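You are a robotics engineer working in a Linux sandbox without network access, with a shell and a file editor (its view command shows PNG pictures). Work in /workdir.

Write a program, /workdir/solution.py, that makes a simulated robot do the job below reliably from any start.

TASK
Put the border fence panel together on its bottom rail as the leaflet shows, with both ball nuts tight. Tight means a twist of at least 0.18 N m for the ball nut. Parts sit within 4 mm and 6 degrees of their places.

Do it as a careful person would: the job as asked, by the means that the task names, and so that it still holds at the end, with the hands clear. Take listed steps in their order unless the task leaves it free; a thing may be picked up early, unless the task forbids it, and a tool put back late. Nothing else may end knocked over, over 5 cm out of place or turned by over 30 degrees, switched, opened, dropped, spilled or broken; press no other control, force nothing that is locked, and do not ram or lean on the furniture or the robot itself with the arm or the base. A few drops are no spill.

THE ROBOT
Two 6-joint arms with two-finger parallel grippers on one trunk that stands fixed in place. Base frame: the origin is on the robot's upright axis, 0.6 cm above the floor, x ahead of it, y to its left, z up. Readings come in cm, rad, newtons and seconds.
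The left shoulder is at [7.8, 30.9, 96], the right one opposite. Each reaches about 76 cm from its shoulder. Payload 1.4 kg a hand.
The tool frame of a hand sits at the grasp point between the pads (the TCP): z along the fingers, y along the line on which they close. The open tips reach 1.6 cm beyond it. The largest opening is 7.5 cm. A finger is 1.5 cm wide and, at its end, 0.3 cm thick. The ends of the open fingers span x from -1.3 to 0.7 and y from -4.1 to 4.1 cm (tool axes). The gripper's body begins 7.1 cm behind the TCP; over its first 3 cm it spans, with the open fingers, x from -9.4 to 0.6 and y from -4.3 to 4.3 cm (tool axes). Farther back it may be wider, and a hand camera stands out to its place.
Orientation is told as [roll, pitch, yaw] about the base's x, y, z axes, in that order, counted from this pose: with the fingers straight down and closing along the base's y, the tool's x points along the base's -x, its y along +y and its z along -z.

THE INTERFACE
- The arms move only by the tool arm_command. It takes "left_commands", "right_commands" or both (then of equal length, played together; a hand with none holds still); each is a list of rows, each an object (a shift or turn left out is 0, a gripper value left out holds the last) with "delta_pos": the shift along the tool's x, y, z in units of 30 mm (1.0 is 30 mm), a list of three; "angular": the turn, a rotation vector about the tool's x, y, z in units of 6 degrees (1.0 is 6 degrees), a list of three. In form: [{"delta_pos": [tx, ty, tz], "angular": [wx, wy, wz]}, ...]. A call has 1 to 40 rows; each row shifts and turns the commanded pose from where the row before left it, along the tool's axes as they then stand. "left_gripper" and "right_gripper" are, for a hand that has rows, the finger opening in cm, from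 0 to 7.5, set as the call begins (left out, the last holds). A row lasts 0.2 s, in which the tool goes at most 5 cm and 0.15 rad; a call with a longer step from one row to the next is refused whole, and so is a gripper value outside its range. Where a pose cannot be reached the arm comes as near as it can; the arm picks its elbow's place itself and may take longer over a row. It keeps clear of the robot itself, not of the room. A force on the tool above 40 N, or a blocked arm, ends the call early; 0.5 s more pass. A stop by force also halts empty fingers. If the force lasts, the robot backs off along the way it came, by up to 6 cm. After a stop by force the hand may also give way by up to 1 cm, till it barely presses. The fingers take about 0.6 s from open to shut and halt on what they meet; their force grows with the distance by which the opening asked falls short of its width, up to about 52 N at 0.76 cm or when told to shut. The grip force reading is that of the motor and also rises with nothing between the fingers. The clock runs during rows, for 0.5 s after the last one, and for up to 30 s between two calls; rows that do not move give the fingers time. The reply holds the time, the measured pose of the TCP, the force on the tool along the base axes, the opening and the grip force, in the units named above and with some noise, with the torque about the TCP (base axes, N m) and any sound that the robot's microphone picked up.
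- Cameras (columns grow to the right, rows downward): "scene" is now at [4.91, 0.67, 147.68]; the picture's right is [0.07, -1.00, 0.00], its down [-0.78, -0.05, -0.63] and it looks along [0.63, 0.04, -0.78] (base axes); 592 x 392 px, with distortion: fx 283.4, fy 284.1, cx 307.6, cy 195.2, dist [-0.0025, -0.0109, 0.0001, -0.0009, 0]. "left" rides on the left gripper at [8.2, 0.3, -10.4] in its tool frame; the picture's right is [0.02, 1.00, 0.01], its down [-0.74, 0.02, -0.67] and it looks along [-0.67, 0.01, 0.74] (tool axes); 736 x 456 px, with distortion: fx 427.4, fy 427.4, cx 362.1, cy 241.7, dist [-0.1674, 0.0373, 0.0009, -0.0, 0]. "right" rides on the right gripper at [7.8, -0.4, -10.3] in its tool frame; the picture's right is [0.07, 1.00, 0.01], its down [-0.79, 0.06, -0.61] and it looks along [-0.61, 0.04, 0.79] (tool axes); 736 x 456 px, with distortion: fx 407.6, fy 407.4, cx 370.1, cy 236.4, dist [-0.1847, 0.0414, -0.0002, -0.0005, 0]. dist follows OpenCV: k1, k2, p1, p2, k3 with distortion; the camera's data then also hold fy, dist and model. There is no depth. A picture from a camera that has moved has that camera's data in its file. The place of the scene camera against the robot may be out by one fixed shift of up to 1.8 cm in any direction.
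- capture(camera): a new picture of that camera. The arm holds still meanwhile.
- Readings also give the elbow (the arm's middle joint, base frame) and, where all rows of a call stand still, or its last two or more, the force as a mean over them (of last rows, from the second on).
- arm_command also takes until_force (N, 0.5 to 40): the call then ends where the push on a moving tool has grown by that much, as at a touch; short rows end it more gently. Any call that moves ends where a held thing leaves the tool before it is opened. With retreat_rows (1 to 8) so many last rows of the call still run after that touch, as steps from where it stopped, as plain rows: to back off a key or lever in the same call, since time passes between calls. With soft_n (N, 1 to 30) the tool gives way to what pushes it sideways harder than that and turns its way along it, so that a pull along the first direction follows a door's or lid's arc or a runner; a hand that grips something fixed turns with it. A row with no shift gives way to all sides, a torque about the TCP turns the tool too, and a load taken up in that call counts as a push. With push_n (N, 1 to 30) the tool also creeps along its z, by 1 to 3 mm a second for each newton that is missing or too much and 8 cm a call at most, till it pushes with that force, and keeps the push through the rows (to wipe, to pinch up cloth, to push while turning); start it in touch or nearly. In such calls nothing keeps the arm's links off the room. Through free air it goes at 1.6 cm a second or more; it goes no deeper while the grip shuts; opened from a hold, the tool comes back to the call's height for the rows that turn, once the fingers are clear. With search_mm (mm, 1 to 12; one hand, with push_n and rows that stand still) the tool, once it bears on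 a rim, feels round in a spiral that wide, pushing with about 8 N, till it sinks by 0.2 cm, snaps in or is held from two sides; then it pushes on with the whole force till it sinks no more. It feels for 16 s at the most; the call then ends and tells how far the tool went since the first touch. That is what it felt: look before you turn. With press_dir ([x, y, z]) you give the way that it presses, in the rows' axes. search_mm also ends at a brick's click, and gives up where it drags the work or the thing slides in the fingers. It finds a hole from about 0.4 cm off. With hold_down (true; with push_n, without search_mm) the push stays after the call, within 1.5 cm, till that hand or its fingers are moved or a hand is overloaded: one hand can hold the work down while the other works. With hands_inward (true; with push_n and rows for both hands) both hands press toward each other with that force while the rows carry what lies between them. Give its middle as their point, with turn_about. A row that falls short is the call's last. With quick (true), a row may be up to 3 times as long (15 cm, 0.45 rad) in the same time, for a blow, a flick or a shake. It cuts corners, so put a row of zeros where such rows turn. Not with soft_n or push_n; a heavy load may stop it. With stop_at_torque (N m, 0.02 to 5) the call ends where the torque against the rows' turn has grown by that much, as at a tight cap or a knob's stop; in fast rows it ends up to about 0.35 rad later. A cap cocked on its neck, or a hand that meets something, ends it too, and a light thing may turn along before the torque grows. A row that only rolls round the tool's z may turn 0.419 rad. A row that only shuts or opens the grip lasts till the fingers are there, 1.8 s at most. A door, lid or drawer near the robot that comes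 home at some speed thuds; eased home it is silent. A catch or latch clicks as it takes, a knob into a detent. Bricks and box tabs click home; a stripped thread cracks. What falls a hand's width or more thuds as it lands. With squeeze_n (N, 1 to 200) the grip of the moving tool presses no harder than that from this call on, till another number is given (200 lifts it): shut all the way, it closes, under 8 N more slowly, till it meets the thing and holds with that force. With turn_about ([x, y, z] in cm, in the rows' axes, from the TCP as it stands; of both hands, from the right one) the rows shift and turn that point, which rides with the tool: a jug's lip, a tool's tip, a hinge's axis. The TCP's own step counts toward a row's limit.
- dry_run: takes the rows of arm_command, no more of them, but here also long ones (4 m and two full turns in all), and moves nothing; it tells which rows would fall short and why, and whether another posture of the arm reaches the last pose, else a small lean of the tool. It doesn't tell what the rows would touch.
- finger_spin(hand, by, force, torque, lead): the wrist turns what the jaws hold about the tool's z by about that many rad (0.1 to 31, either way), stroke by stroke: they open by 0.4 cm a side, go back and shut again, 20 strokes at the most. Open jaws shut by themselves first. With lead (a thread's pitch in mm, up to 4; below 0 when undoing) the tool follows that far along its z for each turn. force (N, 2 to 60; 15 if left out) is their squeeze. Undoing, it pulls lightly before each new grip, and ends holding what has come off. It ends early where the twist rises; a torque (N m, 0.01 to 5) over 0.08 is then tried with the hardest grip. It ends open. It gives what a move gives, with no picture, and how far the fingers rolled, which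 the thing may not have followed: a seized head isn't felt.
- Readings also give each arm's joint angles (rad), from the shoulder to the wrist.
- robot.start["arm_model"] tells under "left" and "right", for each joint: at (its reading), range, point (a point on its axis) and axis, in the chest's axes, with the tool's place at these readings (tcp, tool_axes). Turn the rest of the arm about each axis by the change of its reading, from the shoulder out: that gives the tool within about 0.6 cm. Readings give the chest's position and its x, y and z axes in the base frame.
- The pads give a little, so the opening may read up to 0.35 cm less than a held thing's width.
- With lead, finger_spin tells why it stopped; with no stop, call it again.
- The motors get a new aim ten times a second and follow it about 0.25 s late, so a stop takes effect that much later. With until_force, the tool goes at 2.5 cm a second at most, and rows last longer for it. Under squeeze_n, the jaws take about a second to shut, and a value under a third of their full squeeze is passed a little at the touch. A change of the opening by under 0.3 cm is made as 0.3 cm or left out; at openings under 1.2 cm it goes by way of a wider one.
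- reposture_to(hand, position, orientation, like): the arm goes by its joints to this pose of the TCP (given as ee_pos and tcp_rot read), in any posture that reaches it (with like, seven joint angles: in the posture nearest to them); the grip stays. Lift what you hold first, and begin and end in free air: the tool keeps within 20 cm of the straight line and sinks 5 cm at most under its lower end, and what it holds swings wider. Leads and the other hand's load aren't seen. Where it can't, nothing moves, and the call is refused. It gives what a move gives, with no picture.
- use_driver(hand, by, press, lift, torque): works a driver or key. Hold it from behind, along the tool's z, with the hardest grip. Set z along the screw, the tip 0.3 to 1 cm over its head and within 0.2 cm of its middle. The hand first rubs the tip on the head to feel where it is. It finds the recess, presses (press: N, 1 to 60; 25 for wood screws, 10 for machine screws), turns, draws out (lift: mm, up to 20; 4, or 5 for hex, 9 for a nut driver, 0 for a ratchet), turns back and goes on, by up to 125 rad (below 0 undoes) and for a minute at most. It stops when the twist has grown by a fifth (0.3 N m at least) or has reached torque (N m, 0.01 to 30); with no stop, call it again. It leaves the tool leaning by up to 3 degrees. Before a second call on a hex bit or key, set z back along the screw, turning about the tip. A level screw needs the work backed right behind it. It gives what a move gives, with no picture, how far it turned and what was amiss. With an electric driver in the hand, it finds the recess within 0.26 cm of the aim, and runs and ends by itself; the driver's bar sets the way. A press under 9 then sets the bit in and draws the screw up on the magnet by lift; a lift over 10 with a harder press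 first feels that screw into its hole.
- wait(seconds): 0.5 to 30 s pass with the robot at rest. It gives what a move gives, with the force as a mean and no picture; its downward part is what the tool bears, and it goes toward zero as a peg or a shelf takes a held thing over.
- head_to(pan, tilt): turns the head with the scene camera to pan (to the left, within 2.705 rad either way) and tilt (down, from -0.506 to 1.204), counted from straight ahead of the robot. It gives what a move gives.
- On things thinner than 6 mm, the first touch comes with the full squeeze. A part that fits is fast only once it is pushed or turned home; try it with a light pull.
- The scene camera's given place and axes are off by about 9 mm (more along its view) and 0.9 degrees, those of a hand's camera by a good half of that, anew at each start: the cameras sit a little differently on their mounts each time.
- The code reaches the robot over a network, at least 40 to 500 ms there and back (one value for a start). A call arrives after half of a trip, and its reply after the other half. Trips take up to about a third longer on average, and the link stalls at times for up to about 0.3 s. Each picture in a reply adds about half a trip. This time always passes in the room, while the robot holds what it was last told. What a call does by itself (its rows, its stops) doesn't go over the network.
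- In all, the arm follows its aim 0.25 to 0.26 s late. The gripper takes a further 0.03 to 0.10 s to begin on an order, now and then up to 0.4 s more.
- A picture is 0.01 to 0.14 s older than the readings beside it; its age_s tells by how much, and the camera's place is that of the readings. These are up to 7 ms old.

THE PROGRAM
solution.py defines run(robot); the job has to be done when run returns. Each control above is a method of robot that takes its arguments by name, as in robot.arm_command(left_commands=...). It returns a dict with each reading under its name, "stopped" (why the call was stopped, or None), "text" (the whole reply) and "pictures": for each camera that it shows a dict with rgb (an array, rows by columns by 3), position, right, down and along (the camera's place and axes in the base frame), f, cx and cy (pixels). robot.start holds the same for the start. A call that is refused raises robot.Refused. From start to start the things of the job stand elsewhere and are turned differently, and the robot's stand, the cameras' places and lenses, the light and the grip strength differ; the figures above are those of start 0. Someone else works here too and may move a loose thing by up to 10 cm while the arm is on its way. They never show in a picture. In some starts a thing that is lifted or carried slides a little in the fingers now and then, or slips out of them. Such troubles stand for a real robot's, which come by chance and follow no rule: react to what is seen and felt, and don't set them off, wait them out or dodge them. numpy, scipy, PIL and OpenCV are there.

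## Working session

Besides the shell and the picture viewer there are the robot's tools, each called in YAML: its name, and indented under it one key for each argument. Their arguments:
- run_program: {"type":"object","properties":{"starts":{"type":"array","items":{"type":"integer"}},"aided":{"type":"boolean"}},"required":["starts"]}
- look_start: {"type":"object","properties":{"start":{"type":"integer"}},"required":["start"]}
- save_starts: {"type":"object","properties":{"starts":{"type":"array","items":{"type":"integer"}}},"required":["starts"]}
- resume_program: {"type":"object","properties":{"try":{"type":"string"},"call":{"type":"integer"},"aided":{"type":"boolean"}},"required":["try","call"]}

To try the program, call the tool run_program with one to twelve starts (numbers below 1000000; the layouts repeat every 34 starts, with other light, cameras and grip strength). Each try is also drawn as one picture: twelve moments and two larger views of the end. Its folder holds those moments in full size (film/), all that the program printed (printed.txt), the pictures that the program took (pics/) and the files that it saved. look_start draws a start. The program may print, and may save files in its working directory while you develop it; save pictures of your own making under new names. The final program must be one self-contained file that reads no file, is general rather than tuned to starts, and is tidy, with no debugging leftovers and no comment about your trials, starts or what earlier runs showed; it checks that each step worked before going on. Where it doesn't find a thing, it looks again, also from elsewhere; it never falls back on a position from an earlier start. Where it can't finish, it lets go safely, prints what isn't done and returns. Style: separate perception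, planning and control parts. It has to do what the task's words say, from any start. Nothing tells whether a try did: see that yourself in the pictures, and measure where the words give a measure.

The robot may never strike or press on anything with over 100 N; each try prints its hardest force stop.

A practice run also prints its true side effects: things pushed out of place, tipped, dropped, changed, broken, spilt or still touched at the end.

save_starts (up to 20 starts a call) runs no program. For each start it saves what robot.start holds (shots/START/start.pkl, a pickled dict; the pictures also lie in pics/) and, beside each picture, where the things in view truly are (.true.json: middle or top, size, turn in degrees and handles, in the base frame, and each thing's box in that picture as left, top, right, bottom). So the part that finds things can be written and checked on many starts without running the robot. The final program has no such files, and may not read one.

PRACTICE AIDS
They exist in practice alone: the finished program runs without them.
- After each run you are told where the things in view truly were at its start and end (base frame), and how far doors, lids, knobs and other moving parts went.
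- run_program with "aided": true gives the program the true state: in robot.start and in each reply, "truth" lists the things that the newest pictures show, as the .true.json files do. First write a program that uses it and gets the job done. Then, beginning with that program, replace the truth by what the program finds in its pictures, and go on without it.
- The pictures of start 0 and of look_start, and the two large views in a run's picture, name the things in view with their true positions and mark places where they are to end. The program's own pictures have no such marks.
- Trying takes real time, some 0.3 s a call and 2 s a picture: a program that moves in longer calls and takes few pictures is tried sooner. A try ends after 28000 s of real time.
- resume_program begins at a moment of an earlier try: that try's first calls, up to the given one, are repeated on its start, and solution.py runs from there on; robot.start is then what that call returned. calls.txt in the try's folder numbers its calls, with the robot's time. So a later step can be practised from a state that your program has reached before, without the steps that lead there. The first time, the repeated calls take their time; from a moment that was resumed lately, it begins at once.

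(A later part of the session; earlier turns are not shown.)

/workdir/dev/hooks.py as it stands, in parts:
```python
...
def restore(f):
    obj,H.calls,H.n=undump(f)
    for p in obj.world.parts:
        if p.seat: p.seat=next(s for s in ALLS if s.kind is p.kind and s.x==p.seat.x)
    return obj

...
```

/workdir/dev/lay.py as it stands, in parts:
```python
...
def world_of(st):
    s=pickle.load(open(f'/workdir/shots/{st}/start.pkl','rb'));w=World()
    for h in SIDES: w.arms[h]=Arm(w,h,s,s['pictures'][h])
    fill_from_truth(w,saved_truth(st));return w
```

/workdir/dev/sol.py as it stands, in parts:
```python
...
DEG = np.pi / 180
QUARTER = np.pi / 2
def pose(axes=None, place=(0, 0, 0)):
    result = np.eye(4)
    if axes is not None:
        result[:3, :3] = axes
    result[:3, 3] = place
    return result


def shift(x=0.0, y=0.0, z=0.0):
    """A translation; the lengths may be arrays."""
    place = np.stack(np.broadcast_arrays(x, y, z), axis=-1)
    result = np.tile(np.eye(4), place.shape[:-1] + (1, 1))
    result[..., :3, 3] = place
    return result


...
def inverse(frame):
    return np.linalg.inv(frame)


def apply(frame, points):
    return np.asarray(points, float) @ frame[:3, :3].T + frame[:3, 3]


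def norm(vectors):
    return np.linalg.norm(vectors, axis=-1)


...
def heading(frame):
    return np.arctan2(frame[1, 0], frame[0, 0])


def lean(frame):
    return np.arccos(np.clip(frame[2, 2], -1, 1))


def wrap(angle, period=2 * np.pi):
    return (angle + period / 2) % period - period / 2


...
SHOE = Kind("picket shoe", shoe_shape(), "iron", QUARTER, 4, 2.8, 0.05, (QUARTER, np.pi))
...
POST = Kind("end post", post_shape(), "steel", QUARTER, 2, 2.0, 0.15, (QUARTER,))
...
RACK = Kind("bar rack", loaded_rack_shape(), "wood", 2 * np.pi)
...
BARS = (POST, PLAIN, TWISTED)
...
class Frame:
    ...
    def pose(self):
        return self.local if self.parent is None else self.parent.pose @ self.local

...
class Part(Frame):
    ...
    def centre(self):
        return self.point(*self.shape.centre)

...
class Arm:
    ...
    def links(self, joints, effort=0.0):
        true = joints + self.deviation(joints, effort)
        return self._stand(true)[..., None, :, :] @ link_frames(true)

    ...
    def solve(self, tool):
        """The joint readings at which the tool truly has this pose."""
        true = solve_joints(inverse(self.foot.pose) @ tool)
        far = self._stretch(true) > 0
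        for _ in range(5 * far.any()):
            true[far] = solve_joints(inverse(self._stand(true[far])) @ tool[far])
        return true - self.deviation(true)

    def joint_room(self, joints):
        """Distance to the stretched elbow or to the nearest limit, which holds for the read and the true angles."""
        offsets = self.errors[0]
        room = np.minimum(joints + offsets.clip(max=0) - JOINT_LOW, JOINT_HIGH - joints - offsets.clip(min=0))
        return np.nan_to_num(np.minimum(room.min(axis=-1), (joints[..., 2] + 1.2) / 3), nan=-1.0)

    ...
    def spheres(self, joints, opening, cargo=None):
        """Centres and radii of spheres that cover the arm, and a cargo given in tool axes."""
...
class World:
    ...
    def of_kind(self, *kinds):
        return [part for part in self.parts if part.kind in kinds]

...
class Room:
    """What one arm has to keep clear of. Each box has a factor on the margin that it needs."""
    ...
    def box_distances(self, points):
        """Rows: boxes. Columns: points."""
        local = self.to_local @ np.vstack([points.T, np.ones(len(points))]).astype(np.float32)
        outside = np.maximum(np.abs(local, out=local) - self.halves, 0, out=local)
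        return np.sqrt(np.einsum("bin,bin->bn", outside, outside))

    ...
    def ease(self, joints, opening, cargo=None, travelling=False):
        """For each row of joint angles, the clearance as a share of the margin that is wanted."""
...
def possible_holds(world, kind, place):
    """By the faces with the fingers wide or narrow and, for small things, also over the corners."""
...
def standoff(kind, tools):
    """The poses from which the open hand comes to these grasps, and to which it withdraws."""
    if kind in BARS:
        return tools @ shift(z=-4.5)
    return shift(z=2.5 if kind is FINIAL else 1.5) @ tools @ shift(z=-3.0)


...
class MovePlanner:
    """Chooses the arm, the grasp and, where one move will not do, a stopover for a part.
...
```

View /workdir/tmp/a.png

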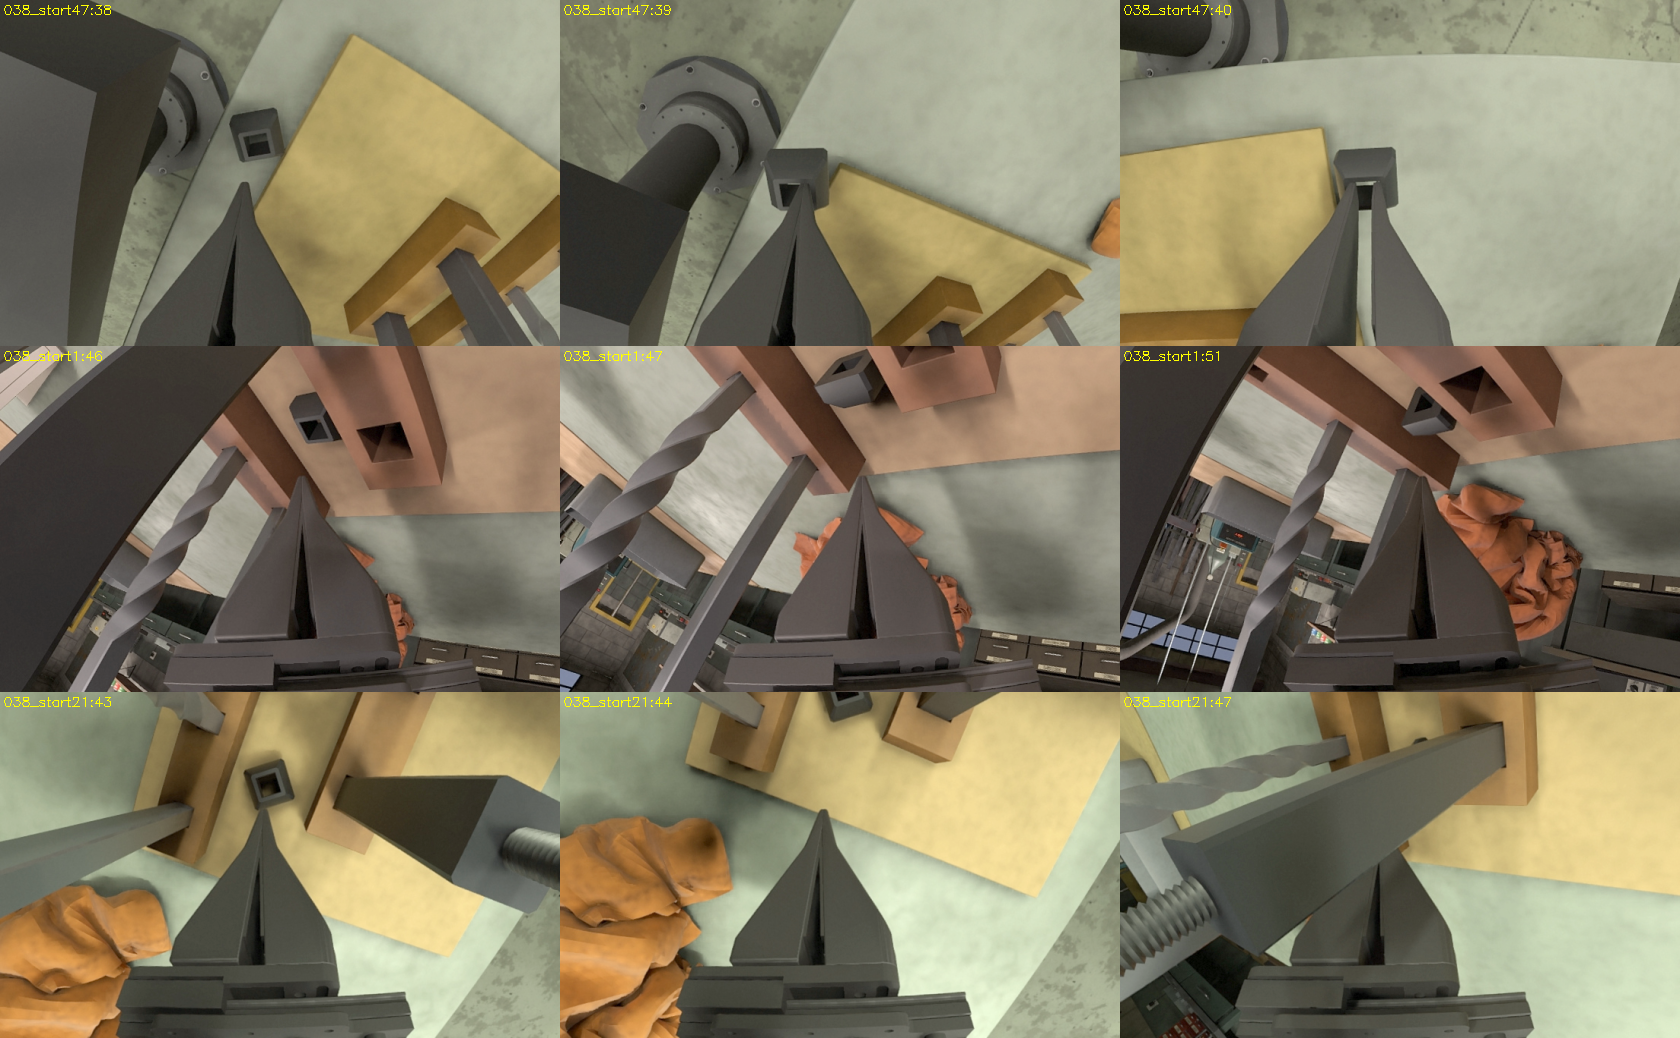

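```bash
cd /workdir/dev; grep -n "FINGER_SECTIONS" -B3 -A14 src/10_model.py | sed -n 1,75p; grep -n "^RACK_\|^SHOE\|^BOARD_" -A1 src/10_model.py; sed -n '/^def board_shape/,/^$/p' src/10_model.py; sed -n '/^class Room/,/^class PathFinder/p' src/50_plan.py
```

```text
406-LOOSE_KINDS = (*BARS, TOP_RAIL, SHOE, NUT, FINIAL)
407-
408-# Sections of a finger: z, back x, front x, inner and outer y from the opening.
409:FINGER_SECTIONS = np.array([
410-    (-7.0, -9.4, 0.8, 0.1, 2.0), (-4.3, -9.4, 0.8, 0.1, 2.0), (-3.2, -5.85, 0.70, 0.40, 1.49),
411-    (-2.0, -3.95, 0.67, 0.20, 1.0), (-0.9, -2.65, 0.65, 0.06, 0.65), (0.3, -1.55, 0.63, 0.0, 0.495),
412-    (1.48, -0.5, 0.6, 0.0, 0.29), (1.63, -0.35, 0.5, 0.04, 0.27)])
413-FULL_OPENING, PALM = 7.5, -5.7
414-
415-
416-@functools.lru_cache(maxsize=16)
417-def hand_shape(opening):
418-    """The fingers, whose ends have an outline, and the body behind them."""
419-    shape = Shape()
420-    for side in (1, -1):
421-        rings = [ring(z, (front - back) / 2, (outer - inner) / 2, x=(front + back) / 2,
422:                      y=side * (opening + inner + outer) / 2) for z, back, front, inner, outer in FINGER_SECTIONS]
423-        shape.skin(rings[4:], foot=False).skin(rings[2:5], foot=False, head=False).skin(rings[:3], outline=False)
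424-    return shape.solid([(-9, 5.1, 4.4), (PALM, 5.1, 4.4)], outline=False, x=-4.3).finish()
425-
426-
427-def hand_spheres(opening, camera):
428-    """Rows of x, y, z and radius that cover the gripper and its camera, in tool axes."""
429-    spheres = []
430-    for z in (1.4, 0.7, 0.0, -0.9, -1.9, -3.0, -4.8):
431:        back, front, inner, outer = (np.interp(z, FINGER_SECTIONS[:, 0], c) for c in FINGER_SECTIONS[:, 1:].T)
432-        radius = outer / 2
433-        for x in np.linspace(back + radius, front - radius, max(2, round((front - back) / (0.6 + radius)))):
434-            spheres += [(x, side * (opening / 2 + radius), z, radius) for side in (1, -1)]
435-    spheres += [(x, y, -7.1, 1.6) for x in np.linspace(-8, -0.8, 4) for y in (-3.0, 0, 3.0)]
436-    spheres += [(-8.0, 0, -9.4, 1.8)] + [(-4.4, 0, z, 3.2) for z in (-11, -14.5, -18)]
437-    housing = camera[:3, 3] - 1.6 * camera[:3, 2]
438-    spheres += [(*point, 0.8) for point in np.linspace((-1, 0, -12.5), housing, 8)[:-1]]
439-    return np.array(spheres + [(*housing, 1.9)])
440-
441-
442-# The plate on which the arms stand, and the mast of the head.
443-ROBOT_BODY = Shape().solid([(70, 17, 42), (90, 17, 42)], x=-3).solid([(90, 9.5, 12), (140, 9.5, 12)], x=-2.5).finish()
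444-
445-# Link number, then x, y, z and radius in that link's axes.
270:SHOE_HEIGHT = 1.7
271-PLAIN_LENGTH, TWISTED_LENGTH = 19.5, 21.5
--
277:BOARD_THICKNESS = 0.9
278:RACK_FLOOR, RACK_TOP, RACK_DEPTH = 1.2, 3.9, 9.5
279:RACK_POSTS, RACK_PICKETS = (-4.0, 4.0), (-8.7, -2.9, 2.9, 8.7)
280-
--
394:SHOE = Kind("picket shoe", shoe_shape(), "iron", QUARTER, 4, 2.8, 0.05, (QUARTER, np.pi))
395-PLAIN = Kind("plain picket", picket_shape(PLAIN_LENGTH), "steel", QUARTER, 2, 1.2, 0.22, (QUARTER,))
def board_shape(reach=(13.2, 13.8, 13.2, 13.8), is_rack=False):
    """A board that reaches so far toward +x, +y, -x and -y. The rack has two blocks in which the
    bars stand, the pickets' toward +y. Its depth varies, so of its board only the sides are fitted."""
    right, back, left, front = reach
    levels = [(z, (right + left) / 2, (back + front) / 2) for z in (0, BOARD_THICKNESS)]
    shape = Shape(is_motley=True).solid(levels, x=(right - left) / 2, y=(back - front) / 2)
    if is_rack:
        shape.normals[np.ptp(shape.ends[..., 0], axis=1) > 0] = 0
        for y, halves in ((0, (7.0, 1.9)), (RACK_DEPTH, (11.6, 1.5))):
            shape.solid([(BOARD_THICKNESS, *halves), (RACK_TOP, *halves)], foot=False, y=y)
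    return shape.finish()

class Room:
    """What one arm has to keep clear of. Each box has a factor on the margin that it needs."""

    def __init__(self, world, arm, without=(), partner=True):
        self.arm = arm
        boxes = [(np.eye(4), (-50, -150, 0), (200, 150, world.bench), 0.35)]
        boxes += [(np.eye(4), low, high, 1.5) for low, high in ROBOT_BODY.boxes]
        boxes += [(world.table.pose, *box, 0.5) for box in world.clutter]
        for part in world.parts:
            if part not in without and part.parent is not arm:
                for low, high in part.shape.boxes * part.size:
                    is_support = part.kind is BOTTOM_RAIL or (part.kind in (RACK, BOARD) and low[2] == 0)
                    boxes.append((part.pose, low, high, 0.35 if is_support else 1.0))
        frames, lows, highs, cares = (np.array(column, np.float32) for column in zip(*boxes))
        to_local = inverse(frames @ shift(*(lows + highs).T / 2)).astype(np.float32)
        self.to_local, self.halves, self.cares = to_local[:, :3], (highs - lows)[..., None] / 2, cares[:, None]
        self.is_flat = (highs - lows)[:, :2].min(axis=1) > 12
        self.balls = np.array([(6, 30 * side, 94, 6.0) for side in SIDES.values()])
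        if partner:
            other = world.other(arm)
            self.add_arm(other, other.joints, other.opening)

    def add_arm(self, arm, joints, opening):
        self.balls = np.r_[self.balls, np.column_stack(arm.spheres(joints, opening))]

    def box_distances(self, points):
        """Rows: boxes. Columns: points."""
        local = self.to_local @ np.vstack([points.T, np.ones(len(points))]).astype(np.float32)
        outside = np.maximum(np.abs(local, out=local) - self.halves, 0, out=local)
        return np.sqrt(np.einsum("bin,bin->bn", outside, outside))

    def gaps(self, points, radii, least_care=0.0):
        """The clearance of each sphere, divided by the factor of what is nearest."""
        to_boxes = (self.box_distances(points) - radii) / np.maximum(self.cares, least_care)
        to_balls = (cdist(points, self.balls[:, :3]) - self.balls[:, 3]).min(axis=1) - radii
        return np.minimum(to_boxes.min(axis=0), to_balls / 2)

    def ease(self, joints, opening, cargo=None, travelling=False):
        """For each row of joint angles, the clearance as a share of the margin that is wanted."""
        if len(joints) > 60:
            return np.concatenate([self.ease(some, opening, cargo, travelling) for some in np.array_split(joints, 2)])
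        centres, radii = self.arm.spheres(joints, opening, cargo)
        first = len(LINK_SPHERES)
        gaps = self.gaps(centres.reshape(-1, 3), np.tile(radii, len(joints)), 0.8 * travelling).reshape(len(joints), -1)
        own = (norm(centres[:, first:, None] - centres[:, None, :4]) - radii[:4]).min(axis=2) - radii[first:]
        gaps[:, first:] = np.minimum(gaps[:, first:], own)
        if travelling:
            return gaps[:, 2:].min(axis=1) / TRAVEL_MARGIN
        wanted = np.minimum(0.4 + 0.08 * norm(centres[0] - self.arm.links(joints[0])[6, :3, 3]) - 0.04 * opening, 2.0)
        return (gaps / wanted)[:, 2:].min(axis=1)


class PathFinder:
```

```bash
cd /workdir/dev; cat h5.py; cat > h6.py <<'E'
from sol import *
import sys
for st in range(22):
    w=world_of(st);rack=w.of_kind(RACK)[0]
    for p in w.of_kind(SHOE):
        pl=MovePlanner(w,p);best=min([h.drawbacks[0] for a,h in pl.grasps],default=99)
        L=inverse(rack.pose)@p.pose
        if best>2.5 or (abs(L[0,3])<12 and 0<L[1,3]<9.5):
            b2=min([h.drawbacks[0] for a,h in MovePlanner(w,p,w.of_kind(POST)).grasps],default=99)
            b3=min([h.drawbacks[0] for a,h in MovePlanner(w,p,w.of_kind(*BARS)).grasps],default=99)
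            print(st,'at',p.centre[:2].round(),'rack',(L[:3,3]/w.size).round(1),'yaw %.0f lean %.0f'%(wrap(heading(L),QUARTER)/DEG,lean(L)/DEG),'rackhead %.0f'%(heading(rack.pose)/DEG),'cost %.1f noposts %.1f nobars %.1f'%(best,b2,b3),flush=True)
E
OMP_NUM_THREADS=1 timeout 550 python3 h6.py
```

```text
# offline run of the whole plan: h5.py moved(0/1) starts..
from sol import *
import sys
mv=int(sys.argv[1])
for st in map(int,sys.argv[2:]):
    w=world_of(st);rnd=np.random.default_rng(st+100*mv);t0=time.time()
    for a in w.arms.values(): a.joints=a.command=parked(a)
    for k in range(200*bool(mv)):
        an=rnd.uniform(0,6.28);T=shift(*rnd.uniform(4,10)*np.r_[np.cos(an),np.sin(an)])@w.rail.pose@turn(Z,rnd.uniform(-.2,.2))
        sp=apply(T,np.r_[ring(0,2,6.5,x=14),ring(0,2,6.5,x=-14),np.outer(np.linspace(-15,15,9),(1,0,0))])
        if w.inside_boards(sp).max()<0 and min(norm((sp-p.centre)[:,:2]).min() for p in w.parts if p.is_loose)>3: w.rail.local=inverse(w.table.pose)@T;break
    while len(w.of_kind(NUT))<2:
        c=np.r_[rnd.uniform(25,75),rnd.uniform(-65,20),0];c[2]=w.support(c)
        if w.inside_bench(c)>2 and abs(w.inside_boards(c))>1.8 and norm(c[:2]-(6,-30))<66 and Room(w,None,(),False).gaps((c+3*UP)[None],0,1)[0]>2.95 and min(norm((c-p.centre)[:2]) for p in w.parts)>5 and apply(inverse(w.rail.pose),c)[1]<18:
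            Part(w,NUT,shift(*c)@turn(Z,rnd.uniform(0,6.28))@NUT.resting(NUT.leans[0],w.size),w.table).certainty=SURE
    out=[];skip=False
    for k in range(50):
        if not open_seats(w): break
        m=next_move(w,False) or next_move(w,False)
        if not m:
            kind=ready_steps(w)[0][0].kind;m=next_move(w,True)
            if not skip or not m: out.append('%s %s%s'%('SKIP' if m else 'NONE',kind.name,[p.centre[:2].round() for p in w.of_kind(kind) if not p.seat]));skip=True
            if not m: break
        p=m.part;p.setbacks+=.25*(not m.target.seat)
        if not m.target.seat or m.cost>3: out.append('%s%s %s %.1f %s->%s'%('DRAG '*(m.opening==0),p.kind.name.split()[-1],m.arm.name[0],m.cost,p.centre[:2].astype(int),'seat' if m.target.seat else m.target.pose[:2,3].astype(int)))
        p.seat=m.target.seat;p.local=inverse(p.parent.pose)@(w.on_rail(p.seat.x,p.seat.z) if p.seat else m.target.pose)
    print(st,w.rail.centre[:2].astype(int),'%.0fs'%(time.time()-t0),' | '.join(o for o in out if not(o.startswith('nut') and float(o.split()[2])<5))[:600],flush=True)
0 at [46. 30.] rack [-8.5  3.4  0.9] yaw -19 lean 0 rackhead -72 cost 2.1 noposts 1.9 nobars 0.0
1 at [42. 40.] rack [-3.3  4.2  0.9] yaw -5 lean 0 rackhead -84 cost 99.0 noposts 99.0 nobars 0.0
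2 at [ 72. -12.] rack [17.3 16.2  0. ] yaw -13 lean 0 rackhead -119 cost 99.0 noposts 99.0 nobars 99.0
6 at [42. 23.] rack [8.8 0.9 0.8] yaw 17 lean 0 rackhead -86 cost 1.8 noposts 0.0 nobars 0.0
6 at [44. 43.] rack [-10.1   3.3   0.8] yaw 21 lean 0 rackhead -86 cost 0.1 noposts 0.1 nobars 0.0
6 at [54. 34.] rack [-1.2 13.3  0.8] yaw -0 lean 0 rackhead -86 cost 5.5 noposts 5.5 nobars 0.1
7 at [73. 37.] rack [-9.3 30.8 -0. ] yaw 3 lean 0 rackhead -88 cost 2.6 noposts 2.6 nobars 1.3
9 at [40. 28.] rack [8.9 2.3 0.9] yaw 43 lean 0 rackhead -75 cost 3.1 noposts 1.5 nobars 0.0
11 at [52. 21.] rack [9.7 4.  1. ] yaw 32 lean 0 rackhead -88 cost 2.5 noposts 0.1 nobars 0.0
11 at [78. 32.] rack [-1.6 31.6  0. ] yaw 40 lean 0 rackhead -88 cost 99.0 noposts 99.0 nobars 99.0
13 at [22. 39.] rack [ -5.5 -16.    0. ] yaw 36 lean 0 rackhead -88 cost 99.0 noposts 99.0 nobars 99.0
14 at [46. 46.] rack [-8.1  3.8  0.9] yaw -44 lean 0 rackhead -91 cost 4.4 noposts 0.8 nobars 0.0
15 at [41. 48.] rack [-12.    1.5   0.9] yaw 31 lean 0 rackhead -92 cost 0.0 noposts 0.0 nobars 0.0
17 at [36. 60.] rack [-1.2  5.6  0.9] yaw 21 lean 0 rackhead -78 cost 99.0 noposts 99.0 nobars 0.2
17 at [32. 67.] rack [-9.8  3.6  0.9] yaw -23 lean 0 rackhead -78 cost 1.6 noposts 0.4 nobars 0.0
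19 at [48. 55.] rack [-1.9 13.5  0.9] yaw -39 lean 0 rackhead -71 cost 8.5 noposts 8.5 nobars 0.8
21 at [52. 21.] rack [-5.3  5.1  0.9] yaw 38 lean 0 rackhead -98 cost 99.0 noposts 5.0 nobars 1.2
```

```bash
cd /workdir/dev; cat > h7.py <<'E'
# best ease of reachable holds for shoes without grasps
from sol import *
import sys
def why(w,p,without=(),n=3):
    out=[]
    for arm in w.arms.values():
        room=Room(w,arm,[p,*without],partner=False)
        for k,h in enumerate(possible_holds(w,p.kind,p.pose)):
            T=p.pose@h.poses;q=arm.solve(np.stack([T,standoff(p.kind,T),shift(z=3.5)@T],1));jr=arm.joint_room(q).min(1)
            for i in np.flatnonzero(jr>0):
                e=room.ease(q[i],h.opening);kk=e.argmin()
                c,r=arm.spheres(q[i,kk],h.opening);d=(room.box_distances(c)-r)/room.cares
                want=np.minimum(.4+.08*norm(c-arm.links(q[i,kk])[6,:3,3])-.04*h.opening,2);b,s=np.unravel_index((d/want)[:,2:].argmin(),d[:,2:].shape)
                out.append((e.min(),'%s set%d key%d jr %.2f z %s y %s box%d %s sph %s'%(arm.name[0],k,kk,jr[i],T[i,:3,2].round(1),T[i,:2,1].round(1),b,(2*room.halves[b,:,0]).round(),apply(inverse(arm.links(q[i,kk])[6]),c[s+2]).round(1))))
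    for e,t in sorted(out,reverse=True)[:n]: print('   %.2f'%e,t)
    print('  ',len(out),'reachable')
if __name__=='__main__':
  for st in map(int,sys.argv[1:]):
    w=world_of(st)
    for p in w.of_kind(SHOE):
        if not MovePlanner(w,p).grasps: print(st,p.centre);why(w,p,w.of_kind(POST))
E
OMP_NUM_THREADS=1 timeout 550 python3 h7.py 1 2 11 13 17 21
```

```text
1 [41.5 39.5 74.9]
   -0.22 l set1 key0 jr 0.62 z [ 0.5  0.  -0.9] y [-0.  1.] box13 [1. 1. 6.] sph [-11.7   1.8 -16.6]
   -0.23 l set0 key0 jr 0.62 z [ 0.5  0.  -0.9] y [-0.  1.] box13 [1. 1. 6.] sph [-11.7   1.8 -16.6]
   -0.34 l set1 key0 jr 0.64 z [ 0.6  0.  -0.8] y [-0.  1.] box31 [14.  4.  3.] sph [ 0.2 -2.4 -1.9]
   327 reachable
2 [ 72.  -11.7  74.7]
   -1.21 r set2 key0 jr 0.14 z [ 0.8  0.  -0.6] y [-0.1  1. ] box0 [250. 300.  74.] sph [  9.5  -1.3 -11.7]
   -1.21 r set2 key0 jr 0.15 z [ 0.7  0.2 -0.6] y [-0.3  1. ] box0 [250. 300.  74.] sph [  9.5  -1.3 -11.7]
   -1.21 r set2 key0 jr 0.12 z [ 0.7  0.4 -0.6] y [-0.5  0.8] box0 [250. 300.  74.] sph [  9.5  -1.3 -11.7]
   61 reachable
11 [77.7 32.4 73.9]
   -3.87 l set2 key0 jr 0.22 z [ 1.  -0.  -0.2] y [0. 1.] box0 [250. 300.  73.] sph [  9.2   0.5 -11.4]
   -3.87 l set2 key0 jr 0.20 z [ 1.  -0.   0.1] y [0. 1.] box0 [250. 300.  73.] sph [  9.2   0.5 -11.4]
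   -3.87 l set2 key0 jr 0.14 z [ 0.9  0.5 -0.1] y [-0.5  0.9] box0 [250. 300.  73.] sph [  9.2   0.5 -11.4]
   32 reachable
13 [21.6 38.6 74.5]
   -0.16 l set2 key0 jr 0.63 z [-0.2 -0.  -1. ] y [-0.1  1. ] box30 [28. 29.  1.] sph [-1.  -2.6  0.7]
   -0.33 l set2 key0 jr 0.60 z [-0.3 -0.  -0.9] y [-0.1  1. ] box30 [28. 29.  1.] sph [-1.  -2.6  0.7]
   -0.34 l set2 key0 jr 0.39 z [ 0.1 -0.  -1. ] y [0.4 0.9] box1 [34. 84. 20.] sph [  8.7   1.1 -11.4]
   356 reachable
17 [35.8 59.7 75.7]
   0.14 l set2 key2 jr 0.59 z [ 0.7  0.  -0.7] y [-0.1  1. ] box14 [2. 2. 9.] sph [-8.4  3.2 -4.8]
   0.07 l set2 key2 jr 0.63 z [ 0.7  0.2 -0.7] y [-0.3  1. ] box20 [2. 2. 9.] sph [-8.4 -3.2 -4.8]
   -0.07 l set1 key0 jr 0.63 z [ 0.6  0.4 -0.7] y [-0.5  0.8] box31 [13.  4.  3.] sph [ 0.2  2.3 -1.9]
   308 reachable
21 [52.3 21.2 76. ]
   0.38 l set2 key0 jr 0.58 z [ 0.7 -0.  -0.7] y [-0.  1.] box31 [14.  4.  3.] sph [-0. -3. -3.]
   -0.03 l set2 key0 jr 0.58 z [ 0.7 -0.2 -0.7] y [0.3 1. ] box31 [14.  4.  3.] sph [-0. -3. -3.]
   -0.15 l set2 key2 jr 0.54 z [ 0.6 -0.2 -0.8] y [0.3 1. ] box7 [ 1.  1. 20.] sph [-8.4  3.3 -4.8]
   335 reachable
```

```bash
cd /workdir/dev; grep "MOVE ball\|SETBACK\|PUT ball" ../runs/038_start34/log.txt | cut -c1-150; ls ../runs/038_start34/ck_* | sed 's/.*ck_//' | sort -n | tr '\n' ' '; cat > h8.py <<'E'
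from h7 import *
j=restore('/workdir/runs/'+sys.argv[1]);w=j.world
print(w.rail.centre,heading(w.rail.pose)/DEG)
for p in w.parts:
    if p.is_loose: print(p.kind.name,p.centre,apply(inverse(w.rail.pose),p.centre),p.pose[:3,2],p.certainty,p.setbacks)
for p in w.of_kind(NUT):
    if p.is_loose: why(w,p,n=6)
E
OMP_NUM_THREADS=1 python3 h8.py 038_start34/$(ls -t ../runs/038_start34 | grep ck_ | sed -n 16p)
```

```text
[431 718] MOVE ball nut right [ 36.06 -32.31  74.95] cost 0.0 hold [-0.38  0.01  2.77] tilt 72 open 4.8 -14.0
[441 734] MOVE ball nut right [ 36.   -32.38  78.28] cost 0.0 hold [-0.32  0.    2.75] tilt 72 open 4.2 -14.0
[453 753] PUT ball nut (-14.0, np.float64(0.48)) no truth
62.pkl 75.pkl 85.pkl 98.pkl 107.pkl 132.pkl 141.pkl 151.pkl 163.pkl 180.pkl 196.pkl 223.pkl 237.pkl 255.pkl 268.pkl 289.pkl 304.pkl 325.pkl 339.pkl 354.pkl 369.pkl 386.pkl 401.pkl 430.pkl 441.pkl 453.pkl 588.pkl 594.pkl 600.pkl 606.pkl 612.pkl 618.pkl [ 50.81 -12.9   75.22] -83.55820987174829
punched top rail [ 58.93 -36.31  75.58] [24.18  5.44  2.14] [-0.06 -0.01  1.  ] 2 0
end post [47.14 17.54 83.26] [-30.65  -0.23   9.83] [-0. -0.  1.] 2 0
end post [44.74 25.04 83.27] [-38.38  -1.77   9.84] [-0.  0.  1.] 2 0
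bud finial [ 57.41 -42.13  77.31] [29.79  3.28  3.87] [0. 0. 1.] 2 0
bud finial [ 70.66 -47.28  77.32] [36.4  15.87  3.88] [-0.  0.  1.] 2 0
ball nut [ 66.58 -21.01  74.92] [ 9.83 14.76  1.48] [ 0.35 -0.92  0.19] 2 0
bud finial [ 40.04 -19.73  76.41] [  5.59 -11.46   2.98] [-0.    0.01  1.  ] 2 0
ball nut [ 36.14 -32.34  74.94] [ 17.67 -16.75   1.51] [ 0.6  -0.78  0.18] 2 0
bud finial [ 45.58 -62.4   76.42] [ 48.61 -10.75   2.97] [ 0. -0.  1.] 2 0
   -0.32 r set1 key1 jr 0.07 z [ 0.5 -0.4 -0.8] y [0.6 0.8] box40 [2. 2. 9.] sph [  9.5  -0.7 -12.1]
   -0.33 r set0 key1 jr 0.07 z [ 0.5 -0.4 -0.8] y [0.6 0.8] box40 [2. 2. 9.] sph [  9.5  -0.7 -12.1]
   -0.60 r set1 key1 jr 0.17 z [ 0.6 -0.5 -0.7] y [0.6 0.8] box40 [2. 2. 9.] sph [  9.5  -0.7 -12.1]
   -0.61 r set0 key1 jr 0.17 z [ 0.6 -0.5 -0.7] y [0.6 0.8] box40 [2. 2. 9.] sph [  9.5  -0.7 -12.1]
   -1.13 r set1 key1 jr 0.23 z [ 0.6 -0.5 -0.6] y [0.6 0.8] box58 [3. 3. 2.] sph [  9.5  -0.7 -12.1]
   -1.15 r set0 key1 jr 0.23 z [ 0.6 -0.5 -0.6] y [0.6 0.8] box58 [3. 3. 2.] sph [  9.5  -0.7 -12.1]
   34 reachable
   2.83 r set0 key0 jr 0.53 z [-0.  0. -1.] y [0.4 0.9] box0 [250. 300.  73.] sph [-0.4  2.5  1.4]
   2.81 r set0 key0 jr 0.54 z [-0.  0. -1.] y [0.6 0.8] box0 [250. 300.  73.] sph [-0.4  2.5  1.4]
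   2.80 r set1 key0 jr 0.53 z [-0.  0. -1.] y [0.4 0.9] box0 [250. 300.  73.] sph [-0.4  2.2  1.4]
   2.79 r set1 key0 jr 0.54 z [-0.  0. -1.] y [0.6 0.8] box0 [250. 300.  73.] sph [-0.4  2.2  1.4]
   2.78 r set0 key0 jr 0.55 z [-0.  0. -1.] y [0.8 0.6] box0 [250. 300.  73.] sph [-0.4  2.5  1.4]
   2.76 r set1 key0 jr 0.55 z [-0.  0. -1.] y [0.8 0.6] box0 [250. 300.  73.] sph [-0.4  2.2  1.4]
   322 reachable
```

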